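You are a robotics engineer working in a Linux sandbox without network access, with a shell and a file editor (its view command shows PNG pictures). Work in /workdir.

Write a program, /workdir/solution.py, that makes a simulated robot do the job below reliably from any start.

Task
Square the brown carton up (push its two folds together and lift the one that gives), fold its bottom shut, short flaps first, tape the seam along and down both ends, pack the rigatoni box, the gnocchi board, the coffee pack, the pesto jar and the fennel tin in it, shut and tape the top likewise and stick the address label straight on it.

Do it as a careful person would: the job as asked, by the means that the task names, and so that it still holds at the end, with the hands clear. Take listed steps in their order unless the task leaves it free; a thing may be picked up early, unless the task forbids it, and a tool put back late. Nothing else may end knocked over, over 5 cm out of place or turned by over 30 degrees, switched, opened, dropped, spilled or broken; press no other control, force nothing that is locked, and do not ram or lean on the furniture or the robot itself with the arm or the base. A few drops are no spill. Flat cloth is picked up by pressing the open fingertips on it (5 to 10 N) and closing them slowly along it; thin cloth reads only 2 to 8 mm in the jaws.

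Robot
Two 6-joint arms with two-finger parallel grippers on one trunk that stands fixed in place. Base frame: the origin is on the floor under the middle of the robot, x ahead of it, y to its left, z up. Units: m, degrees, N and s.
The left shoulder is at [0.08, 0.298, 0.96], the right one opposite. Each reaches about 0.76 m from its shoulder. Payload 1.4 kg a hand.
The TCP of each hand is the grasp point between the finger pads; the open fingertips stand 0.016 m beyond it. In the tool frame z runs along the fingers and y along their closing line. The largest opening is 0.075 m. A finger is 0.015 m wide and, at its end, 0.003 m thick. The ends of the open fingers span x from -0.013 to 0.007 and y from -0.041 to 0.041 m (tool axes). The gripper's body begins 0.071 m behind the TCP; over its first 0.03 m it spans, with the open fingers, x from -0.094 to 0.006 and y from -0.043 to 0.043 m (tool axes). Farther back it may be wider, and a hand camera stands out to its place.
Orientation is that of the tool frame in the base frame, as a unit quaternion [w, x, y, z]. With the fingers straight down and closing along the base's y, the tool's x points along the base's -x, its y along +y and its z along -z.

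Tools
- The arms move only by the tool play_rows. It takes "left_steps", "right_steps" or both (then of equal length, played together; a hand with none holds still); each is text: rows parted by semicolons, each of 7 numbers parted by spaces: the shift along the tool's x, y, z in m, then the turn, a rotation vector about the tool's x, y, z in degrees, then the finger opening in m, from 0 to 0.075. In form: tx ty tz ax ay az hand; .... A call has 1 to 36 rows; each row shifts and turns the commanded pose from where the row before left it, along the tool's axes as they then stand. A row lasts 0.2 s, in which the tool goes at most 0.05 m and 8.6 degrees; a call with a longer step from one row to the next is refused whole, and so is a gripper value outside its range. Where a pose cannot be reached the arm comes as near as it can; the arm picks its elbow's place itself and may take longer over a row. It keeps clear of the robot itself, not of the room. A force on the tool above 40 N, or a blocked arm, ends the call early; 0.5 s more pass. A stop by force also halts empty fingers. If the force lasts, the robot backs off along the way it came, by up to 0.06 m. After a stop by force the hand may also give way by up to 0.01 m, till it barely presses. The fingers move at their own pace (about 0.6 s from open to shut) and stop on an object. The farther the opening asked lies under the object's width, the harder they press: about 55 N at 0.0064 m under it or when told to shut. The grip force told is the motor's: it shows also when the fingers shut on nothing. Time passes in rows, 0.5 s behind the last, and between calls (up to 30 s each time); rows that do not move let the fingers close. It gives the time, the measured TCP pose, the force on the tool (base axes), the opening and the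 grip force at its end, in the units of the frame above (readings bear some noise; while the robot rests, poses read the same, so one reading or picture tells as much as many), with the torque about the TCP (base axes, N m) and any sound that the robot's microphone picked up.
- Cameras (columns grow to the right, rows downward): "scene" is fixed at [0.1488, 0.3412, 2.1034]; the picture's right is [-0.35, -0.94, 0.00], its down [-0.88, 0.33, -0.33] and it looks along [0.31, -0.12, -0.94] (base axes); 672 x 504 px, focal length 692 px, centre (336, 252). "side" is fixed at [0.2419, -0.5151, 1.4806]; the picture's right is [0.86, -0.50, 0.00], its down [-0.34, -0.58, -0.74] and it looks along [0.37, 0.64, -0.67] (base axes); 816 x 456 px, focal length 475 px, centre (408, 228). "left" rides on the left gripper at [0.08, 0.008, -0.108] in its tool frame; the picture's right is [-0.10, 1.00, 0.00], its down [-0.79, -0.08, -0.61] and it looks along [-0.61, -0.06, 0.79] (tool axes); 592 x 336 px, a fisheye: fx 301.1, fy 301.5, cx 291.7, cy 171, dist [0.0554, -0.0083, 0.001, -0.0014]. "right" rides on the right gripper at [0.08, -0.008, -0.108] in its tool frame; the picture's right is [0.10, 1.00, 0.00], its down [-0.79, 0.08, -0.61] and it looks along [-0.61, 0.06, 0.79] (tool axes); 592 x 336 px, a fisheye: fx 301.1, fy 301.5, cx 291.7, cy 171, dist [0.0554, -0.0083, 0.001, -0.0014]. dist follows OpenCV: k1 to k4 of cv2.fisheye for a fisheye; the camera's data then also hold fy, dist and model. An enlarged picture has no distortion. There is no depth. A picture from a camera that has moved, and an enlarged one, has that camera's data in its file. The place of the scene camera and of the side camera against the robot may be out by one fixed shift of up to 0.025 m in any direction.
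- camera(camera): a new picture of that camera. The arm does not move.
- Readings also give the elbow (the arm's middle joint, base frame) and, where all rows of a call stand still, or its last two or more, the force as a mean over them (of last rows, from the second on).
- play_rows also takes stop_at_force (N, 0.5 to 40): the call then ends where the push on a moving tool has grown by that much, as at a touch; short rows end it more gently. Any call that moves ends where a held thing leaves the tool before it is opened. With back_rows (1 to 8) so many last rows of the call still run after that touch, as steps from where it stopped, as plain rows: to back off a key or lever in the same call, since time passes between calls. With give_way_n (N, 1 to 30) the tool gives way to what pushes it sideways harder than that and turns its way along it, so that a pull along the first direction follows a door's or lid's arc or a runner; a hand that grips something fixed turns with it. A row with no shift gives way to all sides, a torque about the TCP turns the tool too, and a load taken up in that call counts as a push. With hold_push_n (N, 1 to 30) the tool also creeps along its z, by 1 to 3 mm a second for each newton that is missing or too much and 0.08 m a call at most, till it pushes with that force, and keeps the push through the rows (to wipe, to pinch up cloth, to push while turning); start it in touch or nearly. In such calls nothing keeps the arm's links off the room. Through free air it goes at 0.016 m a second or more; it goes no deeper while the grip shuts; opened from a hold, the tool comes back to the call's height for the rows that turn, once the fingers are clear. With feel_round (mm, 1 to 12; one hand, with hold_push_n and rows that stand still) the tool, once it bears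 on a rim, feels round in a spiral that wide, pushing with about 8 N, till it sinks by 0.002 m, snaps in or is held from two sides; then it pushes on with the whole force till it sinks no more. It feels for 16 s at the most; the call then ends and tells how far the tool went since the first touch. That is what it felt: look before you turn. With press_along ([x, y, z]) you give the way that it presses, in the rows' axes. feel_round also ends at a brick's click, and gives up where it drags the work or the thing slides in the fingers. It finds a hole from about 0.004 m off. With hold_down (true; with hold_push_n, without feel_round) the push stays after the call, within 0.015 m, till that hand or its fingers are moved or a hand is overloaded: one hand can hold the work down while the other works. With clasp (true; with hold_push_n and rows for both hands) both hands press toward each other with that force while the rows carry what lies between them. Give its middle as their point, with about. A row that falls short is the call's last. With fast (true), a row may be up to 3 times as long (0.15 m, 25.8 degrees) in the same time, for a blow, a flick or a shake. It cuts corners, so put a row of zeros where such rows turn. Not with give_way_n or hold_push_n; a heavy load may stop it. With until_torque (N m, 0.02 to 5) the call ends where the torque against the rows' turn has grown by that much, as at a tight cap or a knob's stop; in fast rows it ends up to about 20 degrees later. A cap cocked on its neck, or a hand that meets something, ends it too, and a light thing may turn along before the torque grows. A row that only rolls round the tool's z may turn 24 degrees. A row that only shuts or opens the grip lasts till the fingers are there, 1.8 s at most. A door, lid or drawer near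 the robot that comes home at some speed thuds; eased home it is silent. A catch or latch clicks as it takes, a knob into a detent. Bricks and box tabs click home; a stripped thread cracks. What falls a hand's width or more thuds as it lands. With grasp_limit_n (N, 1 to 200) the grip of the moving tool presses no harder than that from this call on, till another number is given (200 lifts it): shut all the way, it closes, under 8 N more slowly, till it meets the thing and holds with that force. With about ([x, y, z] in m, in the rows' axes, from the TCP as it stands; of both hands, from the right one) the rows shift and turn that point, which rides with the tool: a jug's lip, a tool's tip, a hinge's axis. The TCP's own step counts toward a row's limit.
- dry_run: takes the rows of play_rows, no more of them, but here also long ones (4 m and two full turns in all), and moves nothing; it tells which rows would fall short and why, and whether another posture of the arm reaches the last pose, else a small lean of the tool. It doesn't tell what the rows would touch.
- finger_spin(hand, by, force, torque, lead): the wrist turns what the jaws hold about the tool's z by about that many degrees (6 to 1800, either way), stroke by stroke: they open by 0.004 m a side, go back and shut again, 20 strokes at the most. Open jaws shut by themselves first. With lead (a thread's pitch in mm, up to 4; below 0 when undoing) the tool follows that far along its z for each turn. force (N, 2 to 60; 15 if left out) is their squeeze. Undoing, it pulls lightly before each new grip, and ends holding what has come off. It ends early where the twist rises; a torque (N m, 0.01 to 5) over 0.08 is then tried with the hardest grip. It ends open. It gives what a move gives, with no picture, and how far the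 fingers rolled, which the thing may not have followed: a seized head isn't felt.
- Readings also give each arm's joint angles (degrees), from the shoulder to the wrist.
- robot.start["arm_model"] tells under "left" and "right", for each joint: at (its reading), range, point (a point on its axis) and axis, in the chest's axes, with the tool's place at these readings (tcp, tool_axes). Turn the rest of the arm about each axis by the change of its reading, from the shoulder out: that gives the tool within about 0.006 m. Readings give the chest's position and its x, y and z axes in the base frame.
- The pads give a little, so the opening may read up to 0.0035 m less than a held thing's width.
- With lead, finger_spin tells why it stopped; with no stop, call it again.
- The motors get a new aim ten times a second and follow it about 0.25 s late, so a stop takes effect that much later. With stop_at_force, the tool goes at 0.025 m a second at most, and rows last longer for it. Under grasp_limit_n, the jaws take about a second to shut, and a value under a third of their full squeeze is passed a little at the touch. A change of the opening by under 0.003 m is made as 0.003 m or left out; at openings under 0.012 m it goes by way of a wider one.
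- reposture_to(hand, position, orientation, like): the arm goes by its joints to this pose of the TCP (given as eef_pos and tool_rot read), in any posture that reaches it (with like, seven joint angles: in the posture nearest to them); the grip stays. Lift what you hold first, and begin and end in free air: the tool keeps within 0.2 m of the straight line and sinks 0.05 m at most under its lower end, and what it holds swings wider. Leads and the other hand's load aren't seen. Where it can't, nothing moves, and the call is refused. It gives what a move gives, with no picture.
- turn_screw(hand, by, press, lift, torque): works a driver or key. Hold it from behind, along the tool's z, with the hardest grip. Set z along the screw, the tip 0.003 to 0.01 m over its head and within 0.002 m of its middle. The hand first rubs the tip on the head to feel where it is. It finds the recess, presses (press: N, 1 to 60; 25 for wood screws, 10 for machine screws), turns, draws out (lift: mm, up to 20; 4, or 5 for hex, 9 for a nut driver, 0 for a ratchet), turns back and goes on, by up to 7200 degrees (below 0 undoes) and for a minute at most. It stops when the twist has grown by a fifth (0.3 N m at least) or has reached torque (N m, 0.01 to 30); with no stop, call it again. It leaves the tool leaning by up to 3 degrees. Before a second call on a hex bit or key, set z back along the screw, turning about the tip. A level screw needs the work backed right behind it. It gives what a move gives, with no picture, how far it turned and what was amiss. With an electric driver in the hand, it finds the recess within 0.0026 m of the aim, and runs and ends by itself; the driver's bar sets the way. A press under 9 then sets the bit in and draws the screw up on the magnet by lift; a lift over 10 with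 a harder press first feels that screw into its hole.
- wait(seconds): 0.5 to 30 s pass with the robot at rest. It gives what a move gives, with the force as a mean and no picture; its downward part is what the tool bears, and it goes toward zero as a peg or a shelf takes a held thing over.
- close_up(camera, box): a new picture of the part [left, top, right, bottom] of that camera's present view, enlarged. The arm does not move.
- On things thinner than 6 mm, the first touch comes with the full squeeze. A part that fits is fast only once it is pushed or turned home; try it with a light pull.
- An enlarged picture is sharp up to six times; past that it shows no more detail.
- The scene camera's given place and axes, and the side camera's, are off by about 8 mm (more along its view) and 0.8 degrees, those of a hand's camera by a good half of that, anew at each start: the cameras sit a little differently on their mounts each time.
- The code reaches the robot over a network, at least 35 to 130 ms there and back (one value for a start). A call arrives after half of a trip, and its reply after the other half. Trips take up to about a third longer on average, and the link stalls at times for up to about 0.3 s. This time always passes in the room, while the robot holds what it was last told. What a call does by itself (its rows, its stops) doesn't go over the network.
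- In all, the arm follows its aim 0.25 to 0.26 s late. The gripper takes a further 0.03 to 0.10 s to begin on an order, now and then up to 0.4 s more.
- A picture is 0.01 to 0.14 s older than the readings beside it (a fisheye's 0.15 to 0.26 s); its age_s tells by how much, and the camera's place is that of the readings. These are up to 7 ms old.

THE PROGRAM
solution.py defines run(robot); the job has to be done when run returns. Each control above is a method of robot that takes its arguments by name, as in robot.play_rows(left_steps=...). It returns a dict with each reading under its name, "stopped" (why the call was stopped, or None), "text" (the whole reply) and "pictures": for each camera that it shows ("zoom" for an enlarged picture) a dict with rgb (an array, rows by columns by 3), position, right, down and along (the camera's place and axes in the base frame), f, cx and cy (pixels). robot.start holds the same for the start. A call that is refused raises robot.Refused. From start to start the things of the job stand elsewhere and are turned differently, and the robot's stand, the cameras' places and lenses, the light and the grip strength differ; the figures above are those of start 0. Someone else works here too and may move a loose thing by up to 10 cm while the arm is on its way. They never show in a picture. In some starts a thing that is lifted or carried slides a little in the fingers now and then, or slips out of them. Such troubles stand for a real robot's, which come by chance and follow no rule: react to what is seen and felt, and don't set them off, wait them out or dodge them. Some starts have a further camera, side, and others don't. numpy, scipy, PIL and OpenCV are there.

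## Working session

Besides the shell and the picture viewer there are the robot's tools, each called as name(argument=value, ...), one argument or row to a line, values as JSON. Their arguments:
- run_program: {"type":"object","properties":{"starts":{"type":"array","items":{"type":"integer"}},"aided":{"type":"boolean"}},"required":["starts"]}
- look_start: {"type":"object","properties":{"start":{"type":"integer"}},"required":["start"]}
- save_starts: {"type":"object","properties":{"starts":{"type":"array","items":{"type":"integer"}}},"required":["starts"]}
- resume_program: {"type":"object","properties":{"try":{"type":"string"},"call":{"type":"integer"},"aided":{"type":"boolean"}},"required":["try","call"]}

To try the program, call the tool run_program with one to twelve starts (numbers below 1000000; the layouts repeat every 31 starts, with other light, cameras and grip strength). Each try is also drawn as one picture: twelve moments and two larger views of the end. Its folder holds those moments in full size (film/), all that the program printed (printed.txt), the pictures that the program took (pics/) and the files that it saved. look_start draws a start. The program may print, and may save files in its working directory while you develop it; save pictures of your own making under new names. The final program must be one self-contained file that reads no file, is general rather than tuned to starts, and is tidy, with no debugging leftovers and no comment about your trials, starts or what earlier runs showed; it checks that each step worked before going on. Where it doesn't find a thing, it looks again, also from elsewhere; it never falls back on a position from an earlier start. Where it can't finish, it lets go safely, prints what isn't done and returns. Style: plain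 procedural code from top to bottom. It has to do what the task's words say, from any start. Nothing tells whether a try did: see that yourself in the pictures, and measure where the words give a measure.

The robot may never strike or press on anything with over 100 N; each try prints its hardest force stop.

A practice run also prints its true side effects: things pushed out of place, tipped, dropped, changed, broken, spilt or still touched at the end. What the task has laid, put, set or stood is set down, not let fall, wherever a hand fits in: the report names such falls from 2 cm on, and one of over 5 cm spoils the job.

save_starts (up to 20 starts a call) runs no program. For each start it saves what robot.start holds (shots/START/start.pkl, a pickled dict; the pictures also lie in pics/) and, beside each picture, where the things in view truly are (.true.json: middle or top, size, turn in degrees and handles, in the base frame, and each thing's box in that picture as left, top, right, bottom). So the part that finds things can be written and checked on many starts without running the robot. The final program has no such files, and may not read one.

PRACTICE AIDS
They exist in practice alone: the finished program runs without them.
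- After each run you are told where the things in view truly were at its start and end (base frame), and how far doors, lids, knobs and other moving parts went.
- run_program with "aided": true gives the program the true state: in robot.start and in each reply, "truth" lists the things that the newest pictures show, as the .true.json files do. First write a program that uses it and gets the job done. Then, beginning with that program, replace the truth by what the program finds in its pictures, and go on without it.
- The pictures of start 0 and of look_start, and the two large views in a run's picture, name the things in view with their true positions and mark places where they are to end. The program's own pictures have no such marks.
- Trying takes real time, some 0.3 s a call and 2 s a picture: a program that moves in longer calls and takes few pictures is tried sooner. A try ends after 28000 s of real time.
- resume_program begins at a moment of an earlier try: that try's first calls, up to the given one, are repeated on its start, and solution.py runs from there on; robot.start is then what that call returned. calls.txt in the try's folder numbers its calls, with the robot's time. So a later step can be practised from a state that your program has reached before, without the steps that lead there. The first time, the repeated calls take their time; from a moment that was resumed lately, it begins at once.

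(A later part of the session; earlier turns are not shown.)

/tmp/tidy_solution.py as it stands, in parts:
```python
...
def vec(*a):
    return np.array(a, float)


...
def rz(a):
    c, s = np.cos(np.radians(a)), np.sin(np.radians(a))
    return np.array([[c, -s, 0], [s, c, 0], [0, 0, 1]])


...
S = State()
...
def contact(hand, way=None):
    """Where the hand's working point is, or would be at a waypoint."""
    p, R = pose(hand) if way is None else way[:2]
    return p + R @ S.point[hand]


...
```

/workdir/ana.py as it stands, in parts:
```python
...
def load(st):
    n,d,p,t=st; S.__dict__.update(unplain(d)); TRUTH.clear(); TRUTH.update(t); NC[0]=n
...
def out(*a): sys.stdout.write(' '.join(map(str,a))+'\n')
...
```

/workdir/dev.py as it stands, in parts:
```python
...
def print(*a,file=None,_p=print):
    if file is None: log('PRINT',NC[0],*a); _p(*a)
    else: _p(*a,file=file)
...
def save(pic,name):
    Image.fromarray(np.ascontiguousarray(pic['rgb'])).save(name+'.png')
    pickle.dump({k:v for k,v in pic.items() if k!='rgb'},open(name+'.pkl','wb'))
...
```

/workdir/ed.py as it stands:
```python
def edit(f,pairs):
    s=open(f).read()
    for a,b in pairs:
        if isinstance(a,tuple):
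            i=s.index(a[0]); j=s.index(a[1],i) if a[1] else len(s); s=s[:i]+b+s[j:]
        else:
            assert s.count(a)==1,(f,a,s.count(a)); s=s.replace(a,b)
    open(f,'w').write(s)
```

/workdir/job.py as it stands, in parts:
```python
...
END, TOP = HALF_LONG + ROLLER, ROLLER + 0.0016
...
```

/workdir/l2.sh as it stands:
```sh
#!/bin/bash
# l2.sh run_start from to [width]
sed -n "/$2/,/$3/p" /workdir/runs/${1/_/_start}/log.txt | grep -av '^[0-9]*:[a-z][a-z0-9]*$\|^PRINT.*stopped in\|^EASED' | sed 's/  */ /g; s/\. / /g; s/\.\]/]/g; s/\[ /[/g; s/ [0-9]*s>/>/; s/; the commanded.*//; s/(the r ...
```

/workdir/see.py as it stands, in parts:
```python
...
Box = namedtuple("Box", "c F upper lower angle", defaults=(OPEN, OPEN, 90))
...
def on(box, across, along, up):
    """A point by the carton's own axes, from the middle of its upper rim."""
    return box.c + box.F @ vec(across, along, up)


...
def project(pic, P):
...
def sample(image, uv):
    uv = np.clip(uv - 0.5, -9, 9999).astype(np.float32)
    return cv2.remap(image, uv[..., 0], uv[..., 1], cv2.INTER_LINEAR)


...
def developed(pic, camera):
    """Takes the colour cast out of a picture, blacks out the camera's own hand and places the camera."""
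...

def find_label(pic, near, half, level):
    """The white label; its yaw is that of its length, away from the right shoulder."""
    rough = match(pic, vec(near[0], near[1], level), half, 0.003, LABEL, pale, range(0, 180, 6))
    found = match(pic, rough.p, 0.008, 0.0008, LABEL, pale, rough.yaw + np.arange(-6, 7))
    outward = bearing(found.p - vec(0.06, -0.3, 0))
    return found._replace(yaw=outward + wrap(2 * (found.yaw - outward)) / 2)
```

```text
truly, at the end (base frame, m): brown carton middle [0.37, -0.175, 0.881], turned -39.0 degrees; rigatoni box middle [0.373, 0.263, 0.761], turned -119.0 degrees; brown carton inside top [0.424, -0.108, 0.931], turned -39.0 degrees; gnocchi board middle [0.563, 0.336, 0.748], turned 122.0 degrees; coffee pack middle [0.486, 0.207, 0.76], turned 66.0 degrees; pesto jar middle [0.362, 0.143, 0.766], turned 112.0 degrees; fennel tin middle [0.593, 0.21, 0.76], turned -52.0 degrees; address label middle [0.71, -0.301, 0.815], turned -91.0 degrees; brown carton left bottom flap middle [0.364, -0.058, 0.933], turned to 90.0 degrees (shut 90.0, open 0.0); red tape gun middle [0.5, -0.165, 1.085], turned 148.0 degrees; brown carton left wall middle [0.33, -0.03, 0.881], turned to 89.9 degrees (shut 90.0, open 0.0); brown carton front bottom flap middle [0.397, -0.141, 0.937], turned to 90.3 degrees (shut 90.0, open 0.0); brown carton back bottom flap middle [0.452, -0.074, 0.937], turned to 90.3 degrees (shut 90.0, open 0.0); brown carton back wall middle [0.48, -0.04, 0.881], turned to 90.1 degrees (shut 90.0, open 0.0); brown carton left top flap middle [0.331, -0.031, 0.787], turned to 1.3 degrees (shut 90.0, open 0.0); brown carton right bottom flap middle [0.486, -0.157, 0.933], turned to 90.0 degrees (shut 90.0, open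 0.0)
truly, parts that move: brown carton front bottom flap turns from 90 (shut) to 0 (open) degrees: 0 at the start, -3.4 to 90.3 on the way, 90.3 at the end; brown carton left bottom flap turns from 90 (shut) to 0 (open) degrees: 0 at the start, 0 to 116.9 on the way, 90 at the end; brown carton back bottom flap turns from 90 (shut) to 0 (open) degrees: 0 at the start, -3.3 to 90.3 on the way, 90.3 at the end; brown carton left wall turns from 90 (shut) to 0 (open) degrees: 2 at the start, 2 to 135 on the way, 89.9 at the end; brown carton right bottom flap turns from 90 (shut) to 0 (open) degrees: -0 at the start, -0 to 112.9 on the way, 90 at the end; brown carton back wall turns from 90 (shut) to 0 (open) degrees: 178 at the start, 45 to 178 on the way, 90.1 at the end; brown carton right wall turns from 90 (shut) to 0 (open) degrees: 2 at the start, 2 to 135 on the way, 89.9 at the end; brown carton left top flap turns from 90 (shut) to 0 (open) degrees: 0 at the start, 0 to 2.1 on the way, 1.3 at the end

start 75: the program ran to its end; ended at 338 s after 189 calls; force stops 0; side effects: pp carton back bottom is still touched; pp carton front bottom is still touched; pp gun is still touched; picture: runs/072_start75/film.png
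truly, at the start (base frame, m): brown carton middle [0.474, -0.026, 0.742], turned -79.0 degrees; rigatoni box middle [0.342, 0.191, 0.761], turned -87.0 degrees; brown carton inside top [0.425, -0.035, 0.828], turned -79.0 degrees; gnocchi board middle [0.484, 0.462, 0.748], turned -173.0 degrees; coffee pack middle [0.616, 0.366, 0.76], turned 24.0 degrees; pesto jar middle [0.569, 0.206, 0.766], turned -112.0 degrees; fennel tin middle [0.399, 0.363, 0.76], turned 102.0 degrees; address label middle [0.763, -0.204, 0.815], turned -67.0 degrees; brown carton front bottom flap middle [0.377, -0.044, 0.742], turned to 0.0 degrees (shut 90.0, open 0.0); brown carton left bottom flap middle [0.374, -0.008, 0.749], turned to 0.0 degrees (shut 90.0, open 0.0); brown carton back bottom flap middle [0.408, -0.211, 0.752], turned to 0.0 degrees (shut 90.0, open 0.0); brown carton left wall middle [0.468, 0.009, 0.749], turned to 2.0 degrees (shut 90.0, open 0.0); brown carton right bottom flap middle [0.418, -0.244, 0.745], turned to -0.0 degrees (shut 90.0, open 0.0); brown carton back wall middle [0.505, -0.193, 0.752], turned to 178.0 degrees (shut 90.0, open 0.0); brown carton right wall middle [0.512, -0.227, 0.745], turned to 2.0 degrees (shut 90.0, open 0.0); brown carton left top flap middle [0.561, 0.026, 0.749], turned to 0.0 degrees (shut 90.0, open 0.0)
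truly, at the end (base frame, m): brown carton middle [0.366, -0.189, 0.881], turned -39.0 degrees; rigatoni box middle [0.342, 0.191, 0.761], turned -87.0 degrees; brown carton inside top [0.42, -0.122, 0.931], turned -39.0 degrees; gnocchi board middle [0.484, 0.462, 0.748], turned -173.0 degrees; coffee pack middle [0.616, 0.366, 0.76], turned 24.0 degrees; pesto jar middle [0.569, 0.206, 0.766], turned -112.0 degrees; fennel tin middle [0.399, 0.363, 0.76], turned 102.0 degrees; address label middle [0.763, -0.204, 0.815], turned -67.0 degrees; brown carton left bottom flap middle [0.36, -0.073, 0.933], turned to 90.0 degrees (shut 90.0, open 0.0); brown carton left wall middle [0.327, -0.046, 0.881], turned to 89.4 degrees (shut 90.0, open 0.0); red tape gun middle [0.496, -0.186, 1.084], turned 138.0 degrees; brown carton front bottom flap middle [0.393, -0.156, 0.937], turned to 90.3 degrees (shut 90.0, open 0.0); brown carton back bottom flap middle [0.449, -0.089, 0.937], turned to 90.3 degrees (shut 90.0, open 0.0); brown carton back wall middle [0.476, -0.056, 0.881], turned to 90.6 degrees (shut 90.0, open 0.0); brown carton left top flap middle [0.327, -0.046, 0.787], turned to 1.3 degrees (shut 90.0, open 0.0); brown carton right bottom flap middle [0.482, -0.172, 0.933], turned to 90.0 degrees (shut 90.0, open 0.0)
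truly, parts that move: brown carton front bottom flap turns from 90 (shut) to 0 (open) degrees: 0 at the start, -3.4 to 90.3 on the way, 90.3 at the end; brown carton left bottom flap turns from 90 (shut) to 0 (open) degrees: 0 at the start, 0 to 117.6 on the way, 90 at the end; brown carton back bottom flap turns from 90 (shut) to 0 (open) degrees: 0 at the start, -3.9 to 90.3 on the way, 90.3 at the end; brown carton left wall turns from 90 (shut) to 0 (open) degrees: 2 at the start, 2 to 135 on the way, 89.4 at the end; brown carton right bottom flap turns from 90 (shut) to 0 (open) degrees: -0 at the start, -0 to 120.6 on the way, 90 at the end; brown carton back wall turns from 90 (shut) to 0 (open) degrees: 178 at the start, 45 to 178 on the way, 90.6 at the end; brown carton right wall turns from 90 (shut) to 0 (open) degrees: 2 at the start, 2 to 135 on the way, 89.4 at the end; brown carton left top flap turns from 90 (shut) to 0 (open) degrees: 0 at the start, 0 to 3.5 on the way, 1.3 at the end

start 80: the program ran to its end; ended at 353 s after 201 calls; force stops 0; side effects: pp carton back bottom is still touched; pp carton front bottom is still touched; pp gun is still touched; picture: runs/072_start80/film.png
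truly, at the start (base frame, m): brown carton middle [0.36, -0.045, 0.742], turned -90.0 degrees; rigatoni box middle [0.329, 0.349, 0.761], turned -4.0 degrees; brown carton inside top [0.31, -0.045, 0.828], turned -90.0 degrees; gnocchi board middle [0.406, 0.44, 0.748], turned -10.0 degrees; coffee pack middle [0.46, 0.283, 0.76], turned 2.0 degrees; pesto jar middle [0.551, 0.265, 0.766], turned -76.0 degrees; fennel tin middle [0.335, 0.117, 0.76], turned -124.0 degrees; address label middle [0.585, -0.3, 0.815], turned -90.0 degrees; brown carton left bottom flap middle [0.265, -0.01, 0.749], turned to 0.0 degrees (shut 90.0, open 0.0); brown carton front bottom flap middle [0.261, -0.045, 0.742], turned to 0.0 degrees (shut 90.0, open 0.0); brown carton left wall middle [0.36, -0.01, 0.749], turned to 2.0 degrees (shut 90.0, open 0.0); brown carton back bottom flap middle [0.261, -0.215, 0.752], turned to 0.0 degrees (shut 90.0, open 0.0); brown carton left top flap middle [0.455, -0.01, 0.749], turned to 0.0 degrees (shut 90.0, open 0.0); brown carton back wall middle [0.36, -0.215, 0.752], turned to 178.0 degrees (shut 90.0, open 0.0); brown carton front top flap middle [0.459, -0.045, 0.742], turned to 0.0 degrees (shut 90.0, open 0.0); brown carton back top flap middle [0.459, -0.215, 0.752], turned to 0.0 degrees (shut 90.0, open 0.0)
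truly, at the end (base frame, m): brown carton middle [0.364, -0.18, 0.881], turned -39.0 degrees; rigatoni box middle [0.329, 0.349, 0.761], turned -4.0 degrees; brown carton inside top [0.418, -0.113, 0.931], turned -39.0 degrees; gnocchi board middle [0.406, 0.44, 0.748], turned -10.0 degrees; coffee pack middle [0.46, 0.283, 0.76], turned 2.0 degrees; pesto jar middle [0.551, 0.265, 0.766], turned -76.0 degrees; fennel tin middle [0.302, 0.202, 0.76], turned -94.0 degrees; address label middle [0.585, -0.3, 0.815], turned -90.0 degrees; brown carton left bottom flap middle [0.357, -0.064, 0.933], turned to 90.0 degrees (shut 90.0, open 0.0); brown carton left wall middle [0.323, -0.036, 0.881], turned to 89.7 degrees (shut 90.0, open 0.0); red tape gun middle [0.489, -0.177, 1.083], turned 141.0 degrees; brown carton front bottom flap middle [0.391, -0.147, 0.937], turned to 90.3 degrees (shut 90.0, open 0.0); brown carton back bottom flap middle [0.446, -0.079, 0.937], turned to 90.3 degrees (shut 90.0, open 0.0); brown carton back wall middle [0.473, -0.045, 0.881], turned to 90.3 degrees (shut 90.0, open 0.0); brown carton left top flap middle [0.324, -0.037, 0.787], turned to 1.1 degrees (shut 90.0, open 0.0); brown carton right bottom flap middle [0.48, -0.162, 0.933], turned to 90.0 degrees (shut 90.0, open 0.0)
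truly, parts that move: brown carton left bottom flap turns from 90 (shut) to 0 (open) degrees: 0 at the start, 0 to 116.9 on the way, 90 at the end; brown carton front bottom flap turns from 90 (shut) to 0 (open) degrees: 0 at the start, 0 to 90.3 on the way, 90.3 at the end; brown carton left wall turns from 90 (shut) to 0 (open) degrees: 2 at the start, 2 to 135 on the way, 89.7 at the end; brown carton back bottom flap turns from 90 (shut) to 0 (open) degrees: 0 at the start, 0 to 90.3 on the way, 90.3 at the end; brown carton left top flap turns from 90 (shut) to 0 (open) degrees: 0 at the start, 0 to 1.1 on the way, 1.1 at the end; brown carton back wall turns from 90 (shut) to 0 (open) degrees: 178 at the start, 45 to 178 on the way, 90.3 at the end; brown carton front top flap turns from 90 (shut) to 0 (open) degrees: 0 at the start, 0 to 1 on the way, 0.6 at the end; brown carton back top flap turns from 90 (shut) to 0 (open) degrees: 0 at the start, -3 to 2 on the way, -0.4 at the end

start 85: the program ran to its end; ended at 350 s after 201 calls; force stops 0; side effects: pp carton back bottom is still touched; pp carton front bottom is still touched; pp gun is still touched; picture: runs/072_start85/film.png
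truly, at the start (base frame, m): brown carton middle [0.393, -0.043, 0.742], turned -73.0 degrees; rigatoni box middle [0.575, 0.179, 0.761], turned -2.0 degrees; brown carton inside top [0.346, -0.057, 0.828], turned -73.0 degrees; gnocchi board middle [0.608, 0.323, 0.748], turned -105.0 degrees; coffee pack middle [0.618, -0.011, 0.76], turned 81.0 degrees; pesto jar middle [0.336, 0.407, 0.766], turned -47.0 degrees; fennel tin middle [0.37, 0.191, 0.76], turned 125.0 degrees; address label middle [0.669, -0.318, 0.815], turned -73.0 degrees; brown carton left wall middle [0.383, -0.009, 0.749], turned to 2.0 degrees (shut 90.0, open 0.0); brown carton left bottom flap middle [0.292, -0.037, 0.749], turned to 0.0 degrees (shut 90.0, open 0.0); brown carton front bottom flap middle [0.299, -0.072, 0.742], turned to 0.0 degrees (shut 90.0, open 0.0); brown carton left top flap middle [0.474, 0.019, 0.749], turned to 0.0 degrees (shut 90.0, open 0.0); brown carton back bottom flap middle [0.349, -0.234, 0.752], turned to 0.0 degrees (shut 90.0, open 0.0); brown carton front top flap middle [0.488, -0.014, 0.742], turned to 0.0 degrees (shut 90.0, open 0.0); brown carton right bottom flap middle [0.363, -0.267, 0.745], turned to -0.0 degrees (shut 90.0, open 0.0); brown carton back wall middle [0.443, -0.205, 0.752], turned to 178.0 degrees (shut 90.0, open 0.0)
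truly, at the end (base frame, m): brown carton middle [0.367, -0.181, 0.881], turned -40.0 degrees; rigatoni box middle [0.575, 0.179, 0.761], turned -2.0 degrees; brown carton inside top [0.422, -0.114, 0.931], turned -40.0 degrees; gnocchi board middle [0.608, 0.323, 0.748], turned -105.0 degrees; coffee pack middle [0.618, -0.011, 0.76], turned 81.0 degrees; pesto jar middle [0.336, 0.407, 0.766], turned -47.0 degrees; fennel tin middle [0.444, 0.201, 0.76], turned 127.0 degrees; address label middle [0.669, -0.318, 0.815], turned -73.0 degrees; brown carton left bottom flap middle [0.362, -0.064, 0.933], turned to 90.0 degrees (shut 90.0, open 0.0); brown carton left wall middle [0.329, -0.036, 0.881], turned to 89.7 degrees (shut 90.0, open 0.0); red tape gun middle [0.499, -0.179, 1.085], turned 136.0 degrees; brown carton front bottom flap middle [0.394, -0.147, 0.937], turned to 90.3 degrees (shut 90.0, open 0.0); brown carton back bottom flap middle [0.45, -0.081, 0.937], turned to 90.3 degrees (shut 90.0, open 0.0); brown carton back wall middle [0.478, -0.047, 0.881], turned to 90.3 degrees (shut 90.0, open 0.0); brown carton left top flap middle [0.329, -0.037, 0.787], turned to 1.3 degrees (shut 90.0, open 0.0); brown carton right bottom flap middle [0.483, -0.164, 0.933], turned to 90.0 degrees (shut 90.0, open 0.0)
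truly, parts that move: brown carton left wall turns from 90 (shut) to 0 (open) degrees: 2 at the start, 2 to 135 on the way, 89.7 at the end; brown carton left bottom flap turns from 90 (shut) to 0 (open) degrees: 0 at the start, 0 to 114.3 on the way, 90 at the end; brown carton front bottom flap turns from 90 (shut) to 0 (open) degrees: 0 at the start, 0 to 90.3 on the way, 90.3 at the end; brown carton left top flap turns from 90 (shut) to 0 (open) degrees: 0 at the start, 0 to 4.6 on the way, 1.3 at the end; brown carton back bottom flap turns from 90 (shut) to 0 (open) degrees: 0 at the start, 0 to 90.3 on the way, 90.3 at the end; brown carton front top flap turns from 90 (shut) to 0 (open) degrees: 0 at the start, 0 to 0.9 on the way, 0.8 at the end; brown carton right bottom flap turns from 90 (shut) to 0 (open) degrees: -0 at the start, -0 to 119.1 on the way, 90 at the end; brown carton back wall turns from 90 (shut) to 0 (open) degrees: 178 at the start, 45 to 178 on the way, 90.3 at the end

start 87: the program ran to its end; ended at 345 s after 200 calls; force stops 0; side effects: pp carton back bottom is still touched; pp carton front bottom is still touched; pp gun is still touched; picture: runs/072_start87/film.png
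truly, at the start (base frame, m): brown carton middle [0.469, -0.008, 0.742], turned -76.0 degrees; rigatoni box middle [0.406, 0.342, 0.761], turned 80.0 degrees; brown carton inside top [0.421, -0.02, 0.828], turned -76.0 degrees; gnocchi board middle [0.588, 0.366, 0.748], turned -26.0 degrees; coffee pack middle [0.719, -0.004, 0.76], turned -43.0 degrees; pesto jar middle [0.738, 0.326, 0.766], turned -153.0 degrees; fennel tin middle [0.692, 0.145, 0.76], turned 159.0 degrees; address label middle [0.793, -0.253, 0.815], turned -65.0 degrees; brown carton left bottom flap middle [0.369, 0.004, 0.749], turned to 0.0 degrees (shut 90.0, open 0.0); brown carton front bottom flap middle [0.373, -0.031, 0.742], turned to 0.0 degrees (shut 90.0, open 0.0); brown carton left wall middle [0.461, 0.026, 0.749], turned to 2.0 degrees (shut 90.0, open 0.0); brown carton back bottom flap middle [0.413, -0.196, 0.752], turned to 0.0 degrees (shut 90.0, open 0.0); brown carton left top flap middle [0.553, 0.049, 0.749], turned to 0.0 degrees (shut 90.0, open 0.0); brown carton right bottom flap middle [0.425, -0.23, 0.745], turned to -0.0 degrees (shut 90.0, open 0.0); brown carton front top flap middle [0.565, 0.015, 0.742], turned to 0.0 degrees (shut 90.0, open 0.0); brown carton back wall middle [0.509, -0.173, 0.752], turned to 178.0 degrees (shut 90.0, open 0.0)
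truly, at the end (base frame, m): brown carton middle [0.359, -0.185, 0.881], turned -39.0 degrees; rigatoni box middle [0.406, 0.342, 0.761], turned 80.0 degrees; brown carton inside top [0.414, -0.118, 0.931], turned -39.0 degrees; gnocchi board middle [0.588, 0.366, 0.748], turned -26.0 degrees; coffee pack middle [0.719, -0.004, 0.76], turned -43.0 degrees; pesto jar middle [0.738, 0.326, 0.766], turned -153.0 degrees; fennel tin middle [0.692, 0.145, 0.76], turned 159.0 degrees; address label middle [0.793, -0.253, 0.815], turned -65.0 degrees; brown carton left bottom flap middle [0.353, -0.069, 0.933], turned to 90.0 degrees (shut 90.0, open 0.0); brown carton left wall middle [0.32, -0.041, 0.881], turned to 89.8 degrees (shut 90.0, open 0.0); red tape gun middle [0.49, -0.175, 1.083], turned 132.0 degrees; brown carton front bottom flap middle [0.387, -0.152, 0.937], turned to 90.3 degrees (shut 90.0, open 0.0); brown carton back bottom flap middle [0.442, -0.084, 0.937], turned to 90.3 degrees (shut 90.0, open 0.0); brown carton back wall middle [0.469, -0.051, 0.881], turned to 90.2 degrees (shut 90.0, open 0.0); brown carton left top flap middle [0.32, -0.041, 0.786], turned to 0.3 degrees (shut 90.0, open 0.0); brown carton right bottom flap middle [0.475, -0.168, 0.933], turned to 90.0 degrees (shut 90.0, open 0.0)
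truly, parts that move: brown carton left bottom flap turns from 90 (shut) to 0 (open) degrees: 0 at the start, 0 to 112.5 on the way, 90 at the end; brown carton front bottom flap turns from 90 (shut) to 0 (open) degrees: 0 at the start, 0 to 90.3 on the way, 90.3 at the end; brown carton left wall turns from 90 (shut) to 0 (open) degrees: 2 at the start, 2 to 135 on the way, 89.8 at the end; brown carton back bottom flap turns from 90 (shut) to 0 (open) degrees: 0 at the start, 0 to 90.3 on the way, 90.3 at the end; brown carton left top flap turns from 90 (shut) to 0 (open) degrees: 0 at the start, 0 to 1.8 on the way, 0.3 at the end; brown carton right bottom flap turns from 90 (shut) to 0 (open) degrees: -0 at the start, -0 to 112.4 on the way, 90 at the end; brown carton front top flap turns from 90 (shut) to 0 (open) degrees: 0 at the start, -2.3 to 0 on the way, -2.3 at the end; brown carton back wall turns from 90 (shut) to 0 (open) degrees: 178 at the start, 45 to 178 on the way, 90.2 at the end

start 69: the program ran to its end; ended at 371 s after 210 calls; force stops 0; side effects: pp carton back bottom is still touched; pp carton front bottom is still touched; pp gun is still touched; picture: runs/072_start69/film.png
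truly, at the start (base frame, m): rigatoni box middle [0.367, 0.136, 0.761], turned -170.0 degrees; brown carton inside top [0.372, -0.113, 0.828], turned -101.0 degrees; gnocchi board middle [0.416, 0.263, 0.748], turned 7.0 degrees; coffee pack middle [0.626, -0.042, 0.76], turned -127.0 degrees; pesto jar middle [0.566, 0.331, 0.766], turned -179.0 degrees; fennel tin middle [0.57, 0.213, 0.76], turned 171.0 degrees; address label middle [0.676, -0.366, 0.815], turned -107.0 degrees; brown carton left bottom flap middle [0.335, -0.069, 0.749], turned to 0.0 degrees (shut 90.0, open 0.0); brown carton front bottom flap middle [0.324, -0.103, 0.742], turned to 0.0 degrees (shut 90.0, open 0.0); brown carton left wall middle [0.428, -0.088, 0.749], turned to 2.0 degrees (shut 90.0, open 0.0); brown carton back bottom flap middle [0.291, -0.27, 0.752], turned to 0.0 degrees (shut 90.0, open 0.0); brown carton back wall middle [0.388, -0.289, 0.752], turned to 178.0 degrees (shut 90.0, open 0.0); brown carton right bottom flap middle [0.288, -0.305, 0.745], turned to -0.0 degrees (shut 90.0, open 0.0); brown carton left top flap middle [0.521, -0.106, 0.749], turned to 0.0 degrees (shut 90.0, open 0.0); brown carton front top flap middle [0.518, -0.141, 0.742], turned to 0.0 degrees (shut 90.0, open 0.0); brown carton right wall middle [0.381, -0.324, 0.745], turned to 2.0 degrees (shut 90.0, open 0.0)
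truly, at the end (base frame, m): brown carton middle [0.378, -0.182, 0.881], turned -40.0 degrees; rigatoni box middle [0.367, 0.14, 0.761], turned -172.0 degrees; brown carton inside top [0.433, -0.116, 0.931], turned -40.0 degrees; gnocchi board middle [0.416, 0.263, 0.748], turned 7.0 degrees; coffee pack middle [0.628, -0.042, 0.76], turned -126.0 degrees; pesto jar middle [0.566, 0.331, 0.766], turned -179.0 degrees; fennel tin middle [0.57, 0.213, 0.76], turned 171.0 degrees; address label middle [0.676, -0.366, 0.815], turned -107.0 degrees; brown carton left bottom flap middle [0.373, -0.065, 0.933], turned to 90.0 degrees (shut 90.0, open 0.0); brown carton left wall middle [0.34, -0.038, 0.881], turned to 89.8 degrees (shut 90.0, open 0.0); red tape gun middle [0.499, -0.184, 1.084], turned 112.0 degrees; brown carton back bottom flap middle [0.462, -0.082, 0.937], turned to 90.3 degrees (shut 90.0, open 0.0); brown carton front bottom flap middle [0.406, -0.149, 0.937], turned to 90.3 degrees (shut 90.0, open 0.0); brown carton back wall middle [0.489, -0.049, 0.881], turned to 90.2 degrees (shut 90.0, open 0.0); brown carton left top flap middle [0.341, -0.038, 0.787], turned to 1.2 degrees (shut 90.0, open 0.0); brown carton right bottom flap middle [0.494, -0.166, 0.933], turned to 90.0 degrees (shut 90.0, open 0.0)
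truly, parts that move: brown carton left bottom flap turns from 90 (shut) to 0 (open) degrees: 0 at the start, 0 to 112.2 on the way, 90 at the end; brown carton front bottom flap turns from 90 (shut) to 0 (open) degrees: 0 at the start, 0 to 90.3 on the way, 90.3 at the end; brown carton left wall turns from 90 (shut) to 0 (open) degrees: 2 at the start, 2 to 135 on the way, 89.8 at the end; brown carton back bottom flap turns from 90 (shut) to 0 (open) degrees: 0 at the start, -0.3 to 90.3 on the way, 90.3 at the end; brown carton back wall turns from 90 (shut) to 0 (open) degrees: 178 at the start, 45 to 178 on the way, 90.2 at the end; brown carton right bottom flap turns from 90 (shut) to 0 (open) degrees: -0 at the start, -0 to 120.2 on the way, 90 at the end; brown carton left top flap turns from 90 (shut) to 0 (open) degrees: 0 at the start, 0 to 1.6 on the way, 1.2 at the end; brown carton front top flap turns from 90 (shut) to 0 (open) degrees: 0 at the start, 0 to 0.9 on the way, 0.9 at the end

start 64: the program ran to its end; ended at 326 s after 189 calls; force stops 0; side effects: pp carton back bottom is still touched; pp carton front bottom is still touched; pp gun is still touched; picture: runs/072_start64/film.png
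truly, at the start (base frame, m): brown carton middle [0.456, -0.049, 0.742], turned -77.0 degrees; rigatoni box middle [0.374, 0.235, 0.761], turned 13.0 degrees; brown carton inside top [0.408, -0.061, 0.828], turned -77.0 degrees; gnocchi board middle [0.398, 0.373, 0.748], turned -45.0 degrees; coffee pack middle [0.521, 0.235, 0.76], turned -77.0 degrees; pesto jar middle [0.655, 0.243, 0.766], turned 39.0 degrees; fennel tin middle [0.527, 0.429, 0.76], turned 86.0 degrees; address label middle [0.735, -0.213, 0.815], turned -58.0 degrees; brown carton left bottom flap middle [0.355, -0.037, 0.749], turned to 0.0 degrees (shut 90.0, open 0.0); brown carton front bottom flap middle [0.36, -0.072, 0.742], turned to 0.0 degrees (shut 90.0, open 0.0); brown carton left wall middle [0.448, -0.015, 0.749], turned to 2.0 degrees (shut 90.0, open 0.0); brown carton back bottom flap middle [0.399, -0.237, 0.752], turned to 0.0 degrees (shut 90.0, open 0.0); brown carton back wall middle [0.496, -0.214, 0.752], turned to 178.0 degrees (shut 90.0, open 0.0); brown carton left top flap middle [0.54, 0.007, 0.749], turned to 0.0 degrees (shut 90.0, open 0.0); brown carton front top flap middle [0.552, -0.026, 0.742], turned to 0.0 degrees (shut 90.0, open 0.0); brown carton back top flap middle [0.592, -0.191, 0.752], turned to 0.0 degrees (shut 90.0, open 0.0)
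truly, at the end (base frame, m): brown carton middle [0.371, -0.181, 0.881], turned -40.0 degrees; rigatoni box middle [0.374, 0.235, 0.761], turned 13.0 degrees; brown carton inside top [0.426, -0.114, 0.931], turned -40.0 degrees; gnocchi board middle [0.398, 0.373, 0.748], turned -45.0 degrees; coffee pack middle [0.521, 0.235, 0.76], turned -77.0 degrees; pesto jar middle [0.655, 0.243, 0.766], turned 39.0 degrees; fennel tin middle [0.527, 0.429, 0.76], turned 86.0 degrees; address label middle [0.735, -0.213, 0.815], turned -58.0 degrees; brown carton left bottom flap middle [0.366, -0.064, 0.933], turned to 90.0 degrees (shut 90.0, open 0.0); brown carton left wall middle [0.333, -0.037, 0.881], turned to 89.5 degrees (shut 90.0, open 0.0); red tape gun middle [0.499, -0.182, 1.084], turned 142.0 degrees; brown carton front bottom flap middle [0.399, -0.148, 0.937], turned to 90.3 degrees (shut 90.0, open 0.0); brown carton back bottom flap middle [0.455, -0.081, 0.937], turned to 90.3 degrees (shut 90.0, open 0.0); brown carton back wall middle [0.483, -0.048, 0.881], turned to 90.5 degrees (shut 90.0, open 0.0); brown carton left top flap middle [0.334, -0.037, 0.787], turned to 1.3 degrees (shut 90.0, open 0.0); brown carton right bottom flap middle [0.488, -0.164, 0.933], turned to 90.0 degrees (shut 90.0, open 0.0)
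truly, parts that move: brown carton left bottom flap turns from 90 (shut) to 0 (open) degrees: 0 at the start, 0 to 117.9 on the way, 90 at the end; brown carton front bottom flap turns from 90 (shut) to 0 (open) degrees: 0 at the start, 0 to 90.3 on the way, 90.3 at the end; brown carton left wall turns from 90 (shut) to 0 (open) degrees: 2 at the start, 2 to 135 on the way, 89.5 at the end; brown carton back bottom flap turns from 90 (shut) to 0 (open) degrees: 0 at the start, 0 to 90.3 on the way, 90.3 at the end; brown carton back wall turns from 90 (shut) to 0 (open) degrees: 178 at the start, 45 to 178 on the way, 90.5 at the end; brown carton left top flap turns from 90 (shut) to 0 (open) degrees: 0 at the start, 0 to 2.6 on the way, 1.3 at the end; brown carton front top flap turns from 90 (shut) to 0 (open) degrees: 0 at the start, 0 to 1.2 on the way, 1.1 at the end; brown carton back top flap turns from 90 (shut) to 0 (open) degrees: 0 at the start, -2.5 to 1.9 on the way, -0.6 at the end
```

```bash
cd /workdir; export OMP_NUM_THREADS=1 OPENBLAS_NUM_THREADS=1; for s in 86 89 91 82 100 83 75 80 85 87 69 64; do echo -n "$s: "; ./l2.sh 072_$s '^cal' '<s0' 400 | sed 's/^cal[^|]*|//' | tr '\n' ' '; ./l2.sh 072_$s '<turn0' END 300 | sed 's/.*handle/handle/; s/FAIL.*//'; done; python3 - <<'E'
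import pickle,glob,numpy as np
from PIL import Image
rows=[]
for s in (86,91):
    fs=sorted(glob.glob('runs/072_start%d/eye_*.pkl'%s))
    ims=[pickle.load(open(f,'rb'))[0]['rgb'][::-1,::-1] for f in fs]; print(fs)
    rows+=[np.hstack(ims[:3]),np.hstack(ims[3:6])]
Image.fromarray(np.vstack(rows)).save('v/m.png')
E
```

```text
86: rig 1.33 e[-0 1] 1 |gun 1.34 1.06 3|gun 1.41 1.46 11|<s0 57> handle 1.24 [1 0] -1.0 29.0|edge 13|up [-0 12 24]|on [-2 34 23]|sunk -5|
89: gun 1.41 1.32 3|<s0 55> handle 1.29 [-1 -1] 0.0 17.0|edge 11|up [-1 18 26]|on [-3 33 24]|sunk -5|
91: seek cof 1.36|gun 1.24 1.50 5|<s0 58> handle 1.49 [2 4] 1.0 14.0|edge 8|up [-2 18 24]|on [-2 35 23]|sunk -4|
82: cof 1.31 e[0 1] -0 |gun 1.51 1.18 14|<s0 52> handle 1.34 [5 4] 1.0 16.0|edge 13|up [3 21 24]|on [-2 39 23]|sunk 4|
100: gun 1.38 1.51 8|<s0 52> handle 1.54 [-1 -4] 0.0 8.0|edge 12|up [1 17 24]|on [-3 36 24]|sunk -2|
83: gun 1.57 1.29 5|<s0 52> handle 1.30 [-1 -3] 1.0 15.0|edge 12|up [0 22 27]|on [-1 36 23]|sunk 12|
75: rig 1.34 e[-1 1] 2 |gun 1.35 1.53 9|<s0 52> handle 1.30 [4 5] 2.0 18.0|edge 9|up [-1 18 28]|on [-5 32 23]|sunk -5|
80: gun 1.59 1.32 15|<s0 52> handle 1.44 [2 0] 0.0 9.0|edge 11|up [1 8 26]|on [2 31 27]|sunk -10|
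85: gun 1.40 1.45 4|<s0 52> handle 1.45 [-1 3] 1.0 16.0|edge 12|up [2 19 25]|on [-0 36 23]|sunk 1|
87: gun 1.35 1.54 8|<s0 52> handle 1.39 [0 -1] 0.0 19.0|edge 13|up [-0 20 27]|on [-1 33 23]|sunk 2|
69: gun 1.56 1.11 2|<s0 52> handle 1.59 [-1 -1] 1.0 6.0|edge 17|up [1 15 23]|on [-3 38 23]|sunk -4|
64: gun 1.48 1.24 6|<s0 52> handle 1.34 [2 -6] -2.0 23.0|edge 14|up [1 12 27]|on [0 32 27]|sunk -9|
['runs/072_start86/eye_199_C.pkl', 'runs/072_start86/eye_205_A.pkl', 'runs/072_start86/eye_207_B.pkl', 'runs/072_start86/eye_209_N.pkl', 'runs/072_start86/eye_222_U.pkl', 'runs/072_start86/eye_226_H.pkl']
['runs/072_start91/eye_168_C.pkl', 'runs/072_start91/eye_174_A.pkl', 'runs/072_start91/eye_176_B.pkl', 'runs/072_start91/eye_178_N.pkl', 'runs/072_start91/eye_191_U.pkl', 'runs/072_start91/eye_195_H.pkl']
```

View /workdir/v/m.png

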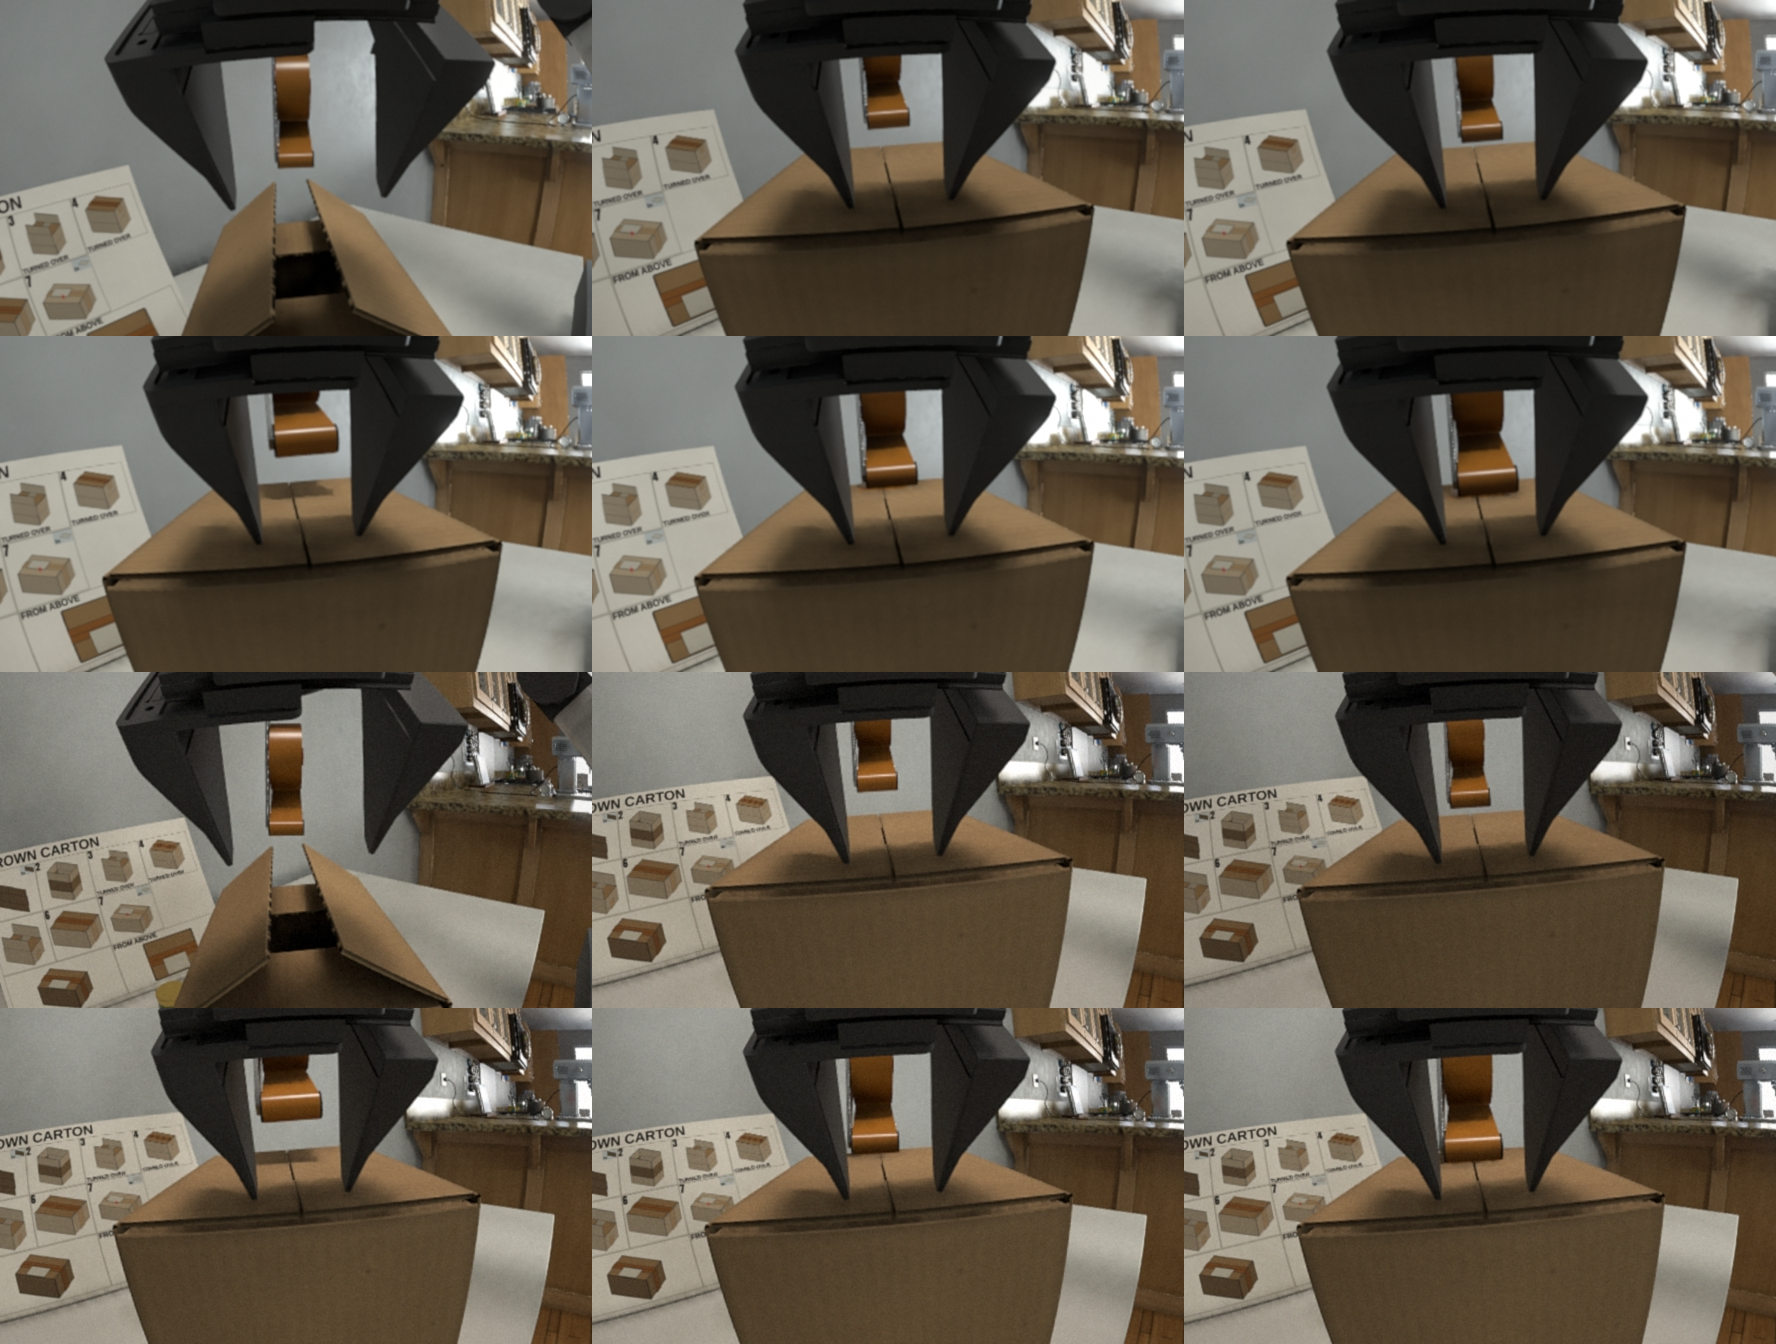

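```bash
cd /workdir; export OMP_NUM_THREADS=1 OPENBLAS_NUM_THREADS=1; sed -n '/^def top_view/,/^def edge_field/p' see.py; cat > veye.py <<'E'
exec(open('ana.py').read())
def eye(f):
    raw,st,T,last,box=pickle.load(open(f,'rb')); load(st); S.last=last; TRUTH.update(T)
    return developed(raw,'left'),Box(*box),T
def true_roller(T):
    g=T['red tape gun']; c=T['brown carton inside']; F=rz(c['yaw']+90); F=F if F[:,0]@rz(50)@X>0 else F@rz(180)
    a=vec(*g['centre']); b=vec(*g['handles'][0]); top=vec(*c['top'][:2],0.9385)
    return (a-top)@F,(b-top)@F,g
if __name__=='__main__':
  ims=[]
  for f in sorted(glob.glob('runs/072_*/eye_*_A.pkl')):
    pic,box,T=eye(f)
    P=np.array([[on(box,a,-END-0.02,u) for a in np.arange(-0.07,0.07,0.0005)] for u in np.arange(0.11,-0.05,-0.0005)])
    im=sample(pic['rgb'],project(pic,P)); im=np.clip(im*1.4,0,255).astype(np.uint8); im[220,::6]=(0,255,0); im[::6,140]=(0,255,0)
    u,v=(contact('right')-box.c)@box.F[:,[0,2]]; cv2.circle(im,(int(140+u*2000),int(220-v*2000)),3,(0,0,255),-1)
    ims.append(im); a,b,g=true_roller(T); out(f[14:17],(a*1000).round(0),(b*1000).round(0),g['call']-int(f.split('_')[2]),((contact('right')-box.c)@box.F*1000).round(0))
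  Image.fromarray(np.vstack([np.hstack(ims[:6]),np.hstack(ims[6:])])).save('v/m.png')
E
python3 veye.py
```

```text
def top_view(pic, middle, half, pixel):
    """The picture as seen from above on the level of the middle; rows run along x, columns along y."""
    xs, ys = (np.arange(-h, h + pixel / 2, pixel) for h in np.broadcast_to(half, 2))
    P = middle + np.stack(np.meshgrid(xs, ys, [0.0], indexing="ij"), -1)[:, :, 0]
    blur = 0.4 * pixel * pic["f"] / np.linalg.norm(middle - pic["position"])
    rgb, uv = pic["rgb"], project(pic, P)
    seen = cv2.erode((sample(rgb, uv).min(2) > 0.5).astype(np.uint8), np.ones((7, 7), np.uint8)) > 0
    return sample(cv2.GaussianBlur(rgb, (0, 0), max(blur, 0.3)), uv), seen, P


def edge_field(image):
100 [ -10. -196.  178.] [ -12. -181.  273.] -1 [  -1. -144.   44.]
64/ [  -5. -200.  174.] [  -4. -185.  267.] -1 [  -3. -146.   43.]
69/ [ -14. -201.  182.] [ -20. -185.  277.] -1 [  -3. -144.   44.]
75/ [  -6. -195.  176.] [  -5. -181.  269.] -1 [  -3. -145.   44.]
80/ [  -4. -196.  168.] [  -3. -180.  263.] -1 [  -2. -146.   43.]
82/ [  -3. -201.  182.] [  -1. -187.  275.] -1 [  -0. -145.   43.]
83/ [   0. -194.  195.] [   2. -179.  290.] -1 [  -0. -145.   44.]
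85/ [  -1. -198.  178.] [  -1. -184.  271.] -1 [   1. -146.   42.]
86/ [ -10. -201.  170.] [  -9. -186.  263.] -1 [  -3. -145.   41.]
87/ [   3. -198.  182.] [   2. -184.  277.] -1 [  -1. -147.   44.]
89/ [  -1. -203.  172.] [  -2. -188.  265.] -1 [  -2. -146.   42.]
91/ [  -4. -197.  176.] [  -3. -182.  269.] -1 [  -2. -146.   44.]
```

View /workdir/v/m.png

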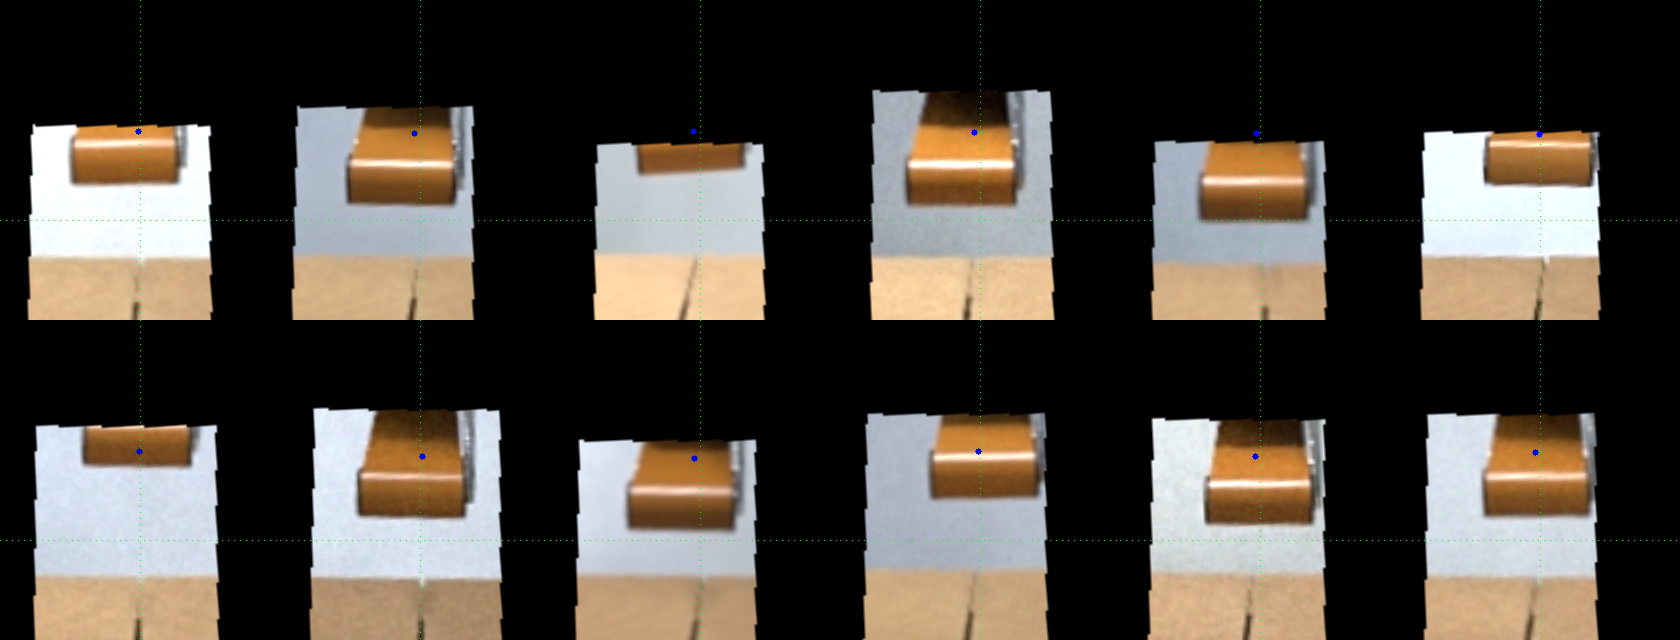

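```bash
cd /workdir; export OMP_NUM_THREADS=1 OPENBLAS_NUM_THREADS=1; cat > /tmp/e3.py <<'E'
import sys; sys.path.insert(0,'/workdir')
from ed import edit
edit('see.py',[
('''def find_label(''','''def find_roller(pic, box, along):
    """The tape round the gun's roller, as seen along the seam: how far it is beside the seam and above the top's far edge, and a score."""
    across, up = np.arange(-0.07, 0.07, 0.001), np.arange(-0.05, 0.09, 0.001)
    red, _, blue = np.moveaxis(sample(pic["rgb"], project(pic, on(box, 0, along, 0) + np.stack(np.meshgrid(across, [0], up), -1)[0] @ box.F.T)), 2, 0)
    warmth = (red - blue) / (red + blue + 20)
    middle = np.median(warmth[50:90], 0)
    edge = np.cumsum(middle - 0.5 * np.median(middle[:12]))[:50][np.newaxis].argmax()
    edge = np.argmax(middle < 0.5 * np.median(middle[:12]))
    kernel = np.zeros((61, 17), np.float32)
    kernel[:, :8], kernel[:5, 9:], kernel[-5:, 9:], kernel[7:-7, 9:] = -0.5 / 488, -0.5 / 80, -0.5 / 80, 1 / 376
    score = cv2.filter2D(np.clip(warmth / 0.4, 0, 1), -1, kernel)[40:100, edge + 4:]
    i, j = np.unravel_index(score.argmax(), score.shape)
    return across[40 + i], 0.001 * (j + 4), score[i, j]


def find_label(''')])
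E
python3 /tmp/e3.py; sed -i '/edge = np.cumsum(middle/d' see.py; cat > veye2.py <<'E'
__name__='x'; exec(open('veye.py').read())
for tag in 'ABN':
  R=[]
  for f in sorted(glob.glob('runs/072_*/eye_*_%s.pkl'%tag)):
    pic,box,T=eye(f); raw=pickle.load(open(f,'rb'))[0]; pic=dict(pic,rgb=raw['rgb']/S.white['left'].astype(np.float32))
    rd=(contact('right')-box.c)@box.F; x,gap,sc=find_roller(pic,box,rd[1]-0.012); a,b,g=true_roller(T)
    R.append((x*1000,gap*1000,sc,1000*(b+2.07*(a-b))[0],1000*a[2],1000*rd[0],1000*rd[2]))
    if tag=='A': out(f[14:17],np.round(R[-1],2))
  R=np.array(R); out(tag,'lat err',(R[:,0]-R[:,3]).mean().round(1),(R[:,0]-R[:,3]).std().round(1),'vert fit',np.polyfit(R[:,4]-R[:,4].mean(),R[:,1],1),(R[:,1]-R[:,4]).std().round(1),'a_z',R[:,4].mean(),'read',R[:,6].mean(),'min score',R[:,2].min())
E
python3 veye2.py
```

```text
100 [ -8.    38.     0.9   -8.52 178.5   -0.85  44.49]
64/ [-10.    27.     0.88  -5.33 173.5   -2.59  43.35]
69/ [ -5.    43.     0.9   -7.96 182.5   -3.33  44.34]
75/ [-10.    27.     0.85  -5.63 175.5   -2.52  43.67]
80/ [ -3.    23.     0.89  -3.76 168.5   -1.74  43.04]
82/ [ -1.    37.     0.89  -4.47 181.5   -0.44  42.6 ]
83/ [ -2.    57.     0.9   -1.52 195.5   -0.09  44.5 ]
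85/ [ -4.    32.     0.9   -0.8  177.5    1.29  41.75]
86/ [-10.    25.     0.91 -10.65 170.5   -2.73  40.82]
87/ [  2.    38.     0.89   4.79 182.5   -0.57  44.48]
89/ [  0.    25.     0.87   0.76 171.5   -2.33  41.52]
91/ [ -2.    32.     0.91  -3.91 176.5   -2.11  43.69]
A lat err -0.5 2.6 vert fit [ 1.312 33.667] 2.9 a_z 177.83333333333337 read 43.18627680833824 min score 0.8456149697303772
B lat err -0.7 2.2 vert fit [ 1.019 13.417] 1.1 a_z 151.16666666666669 read 24.31893355807625 min score 0.8196136355400085
N lat err -2.0 1.8 vert fit [ 1.114 28.583] 1.2 a_z 182.08333333333337 read 57.46687410685823 min score 0.7558324933052063
```

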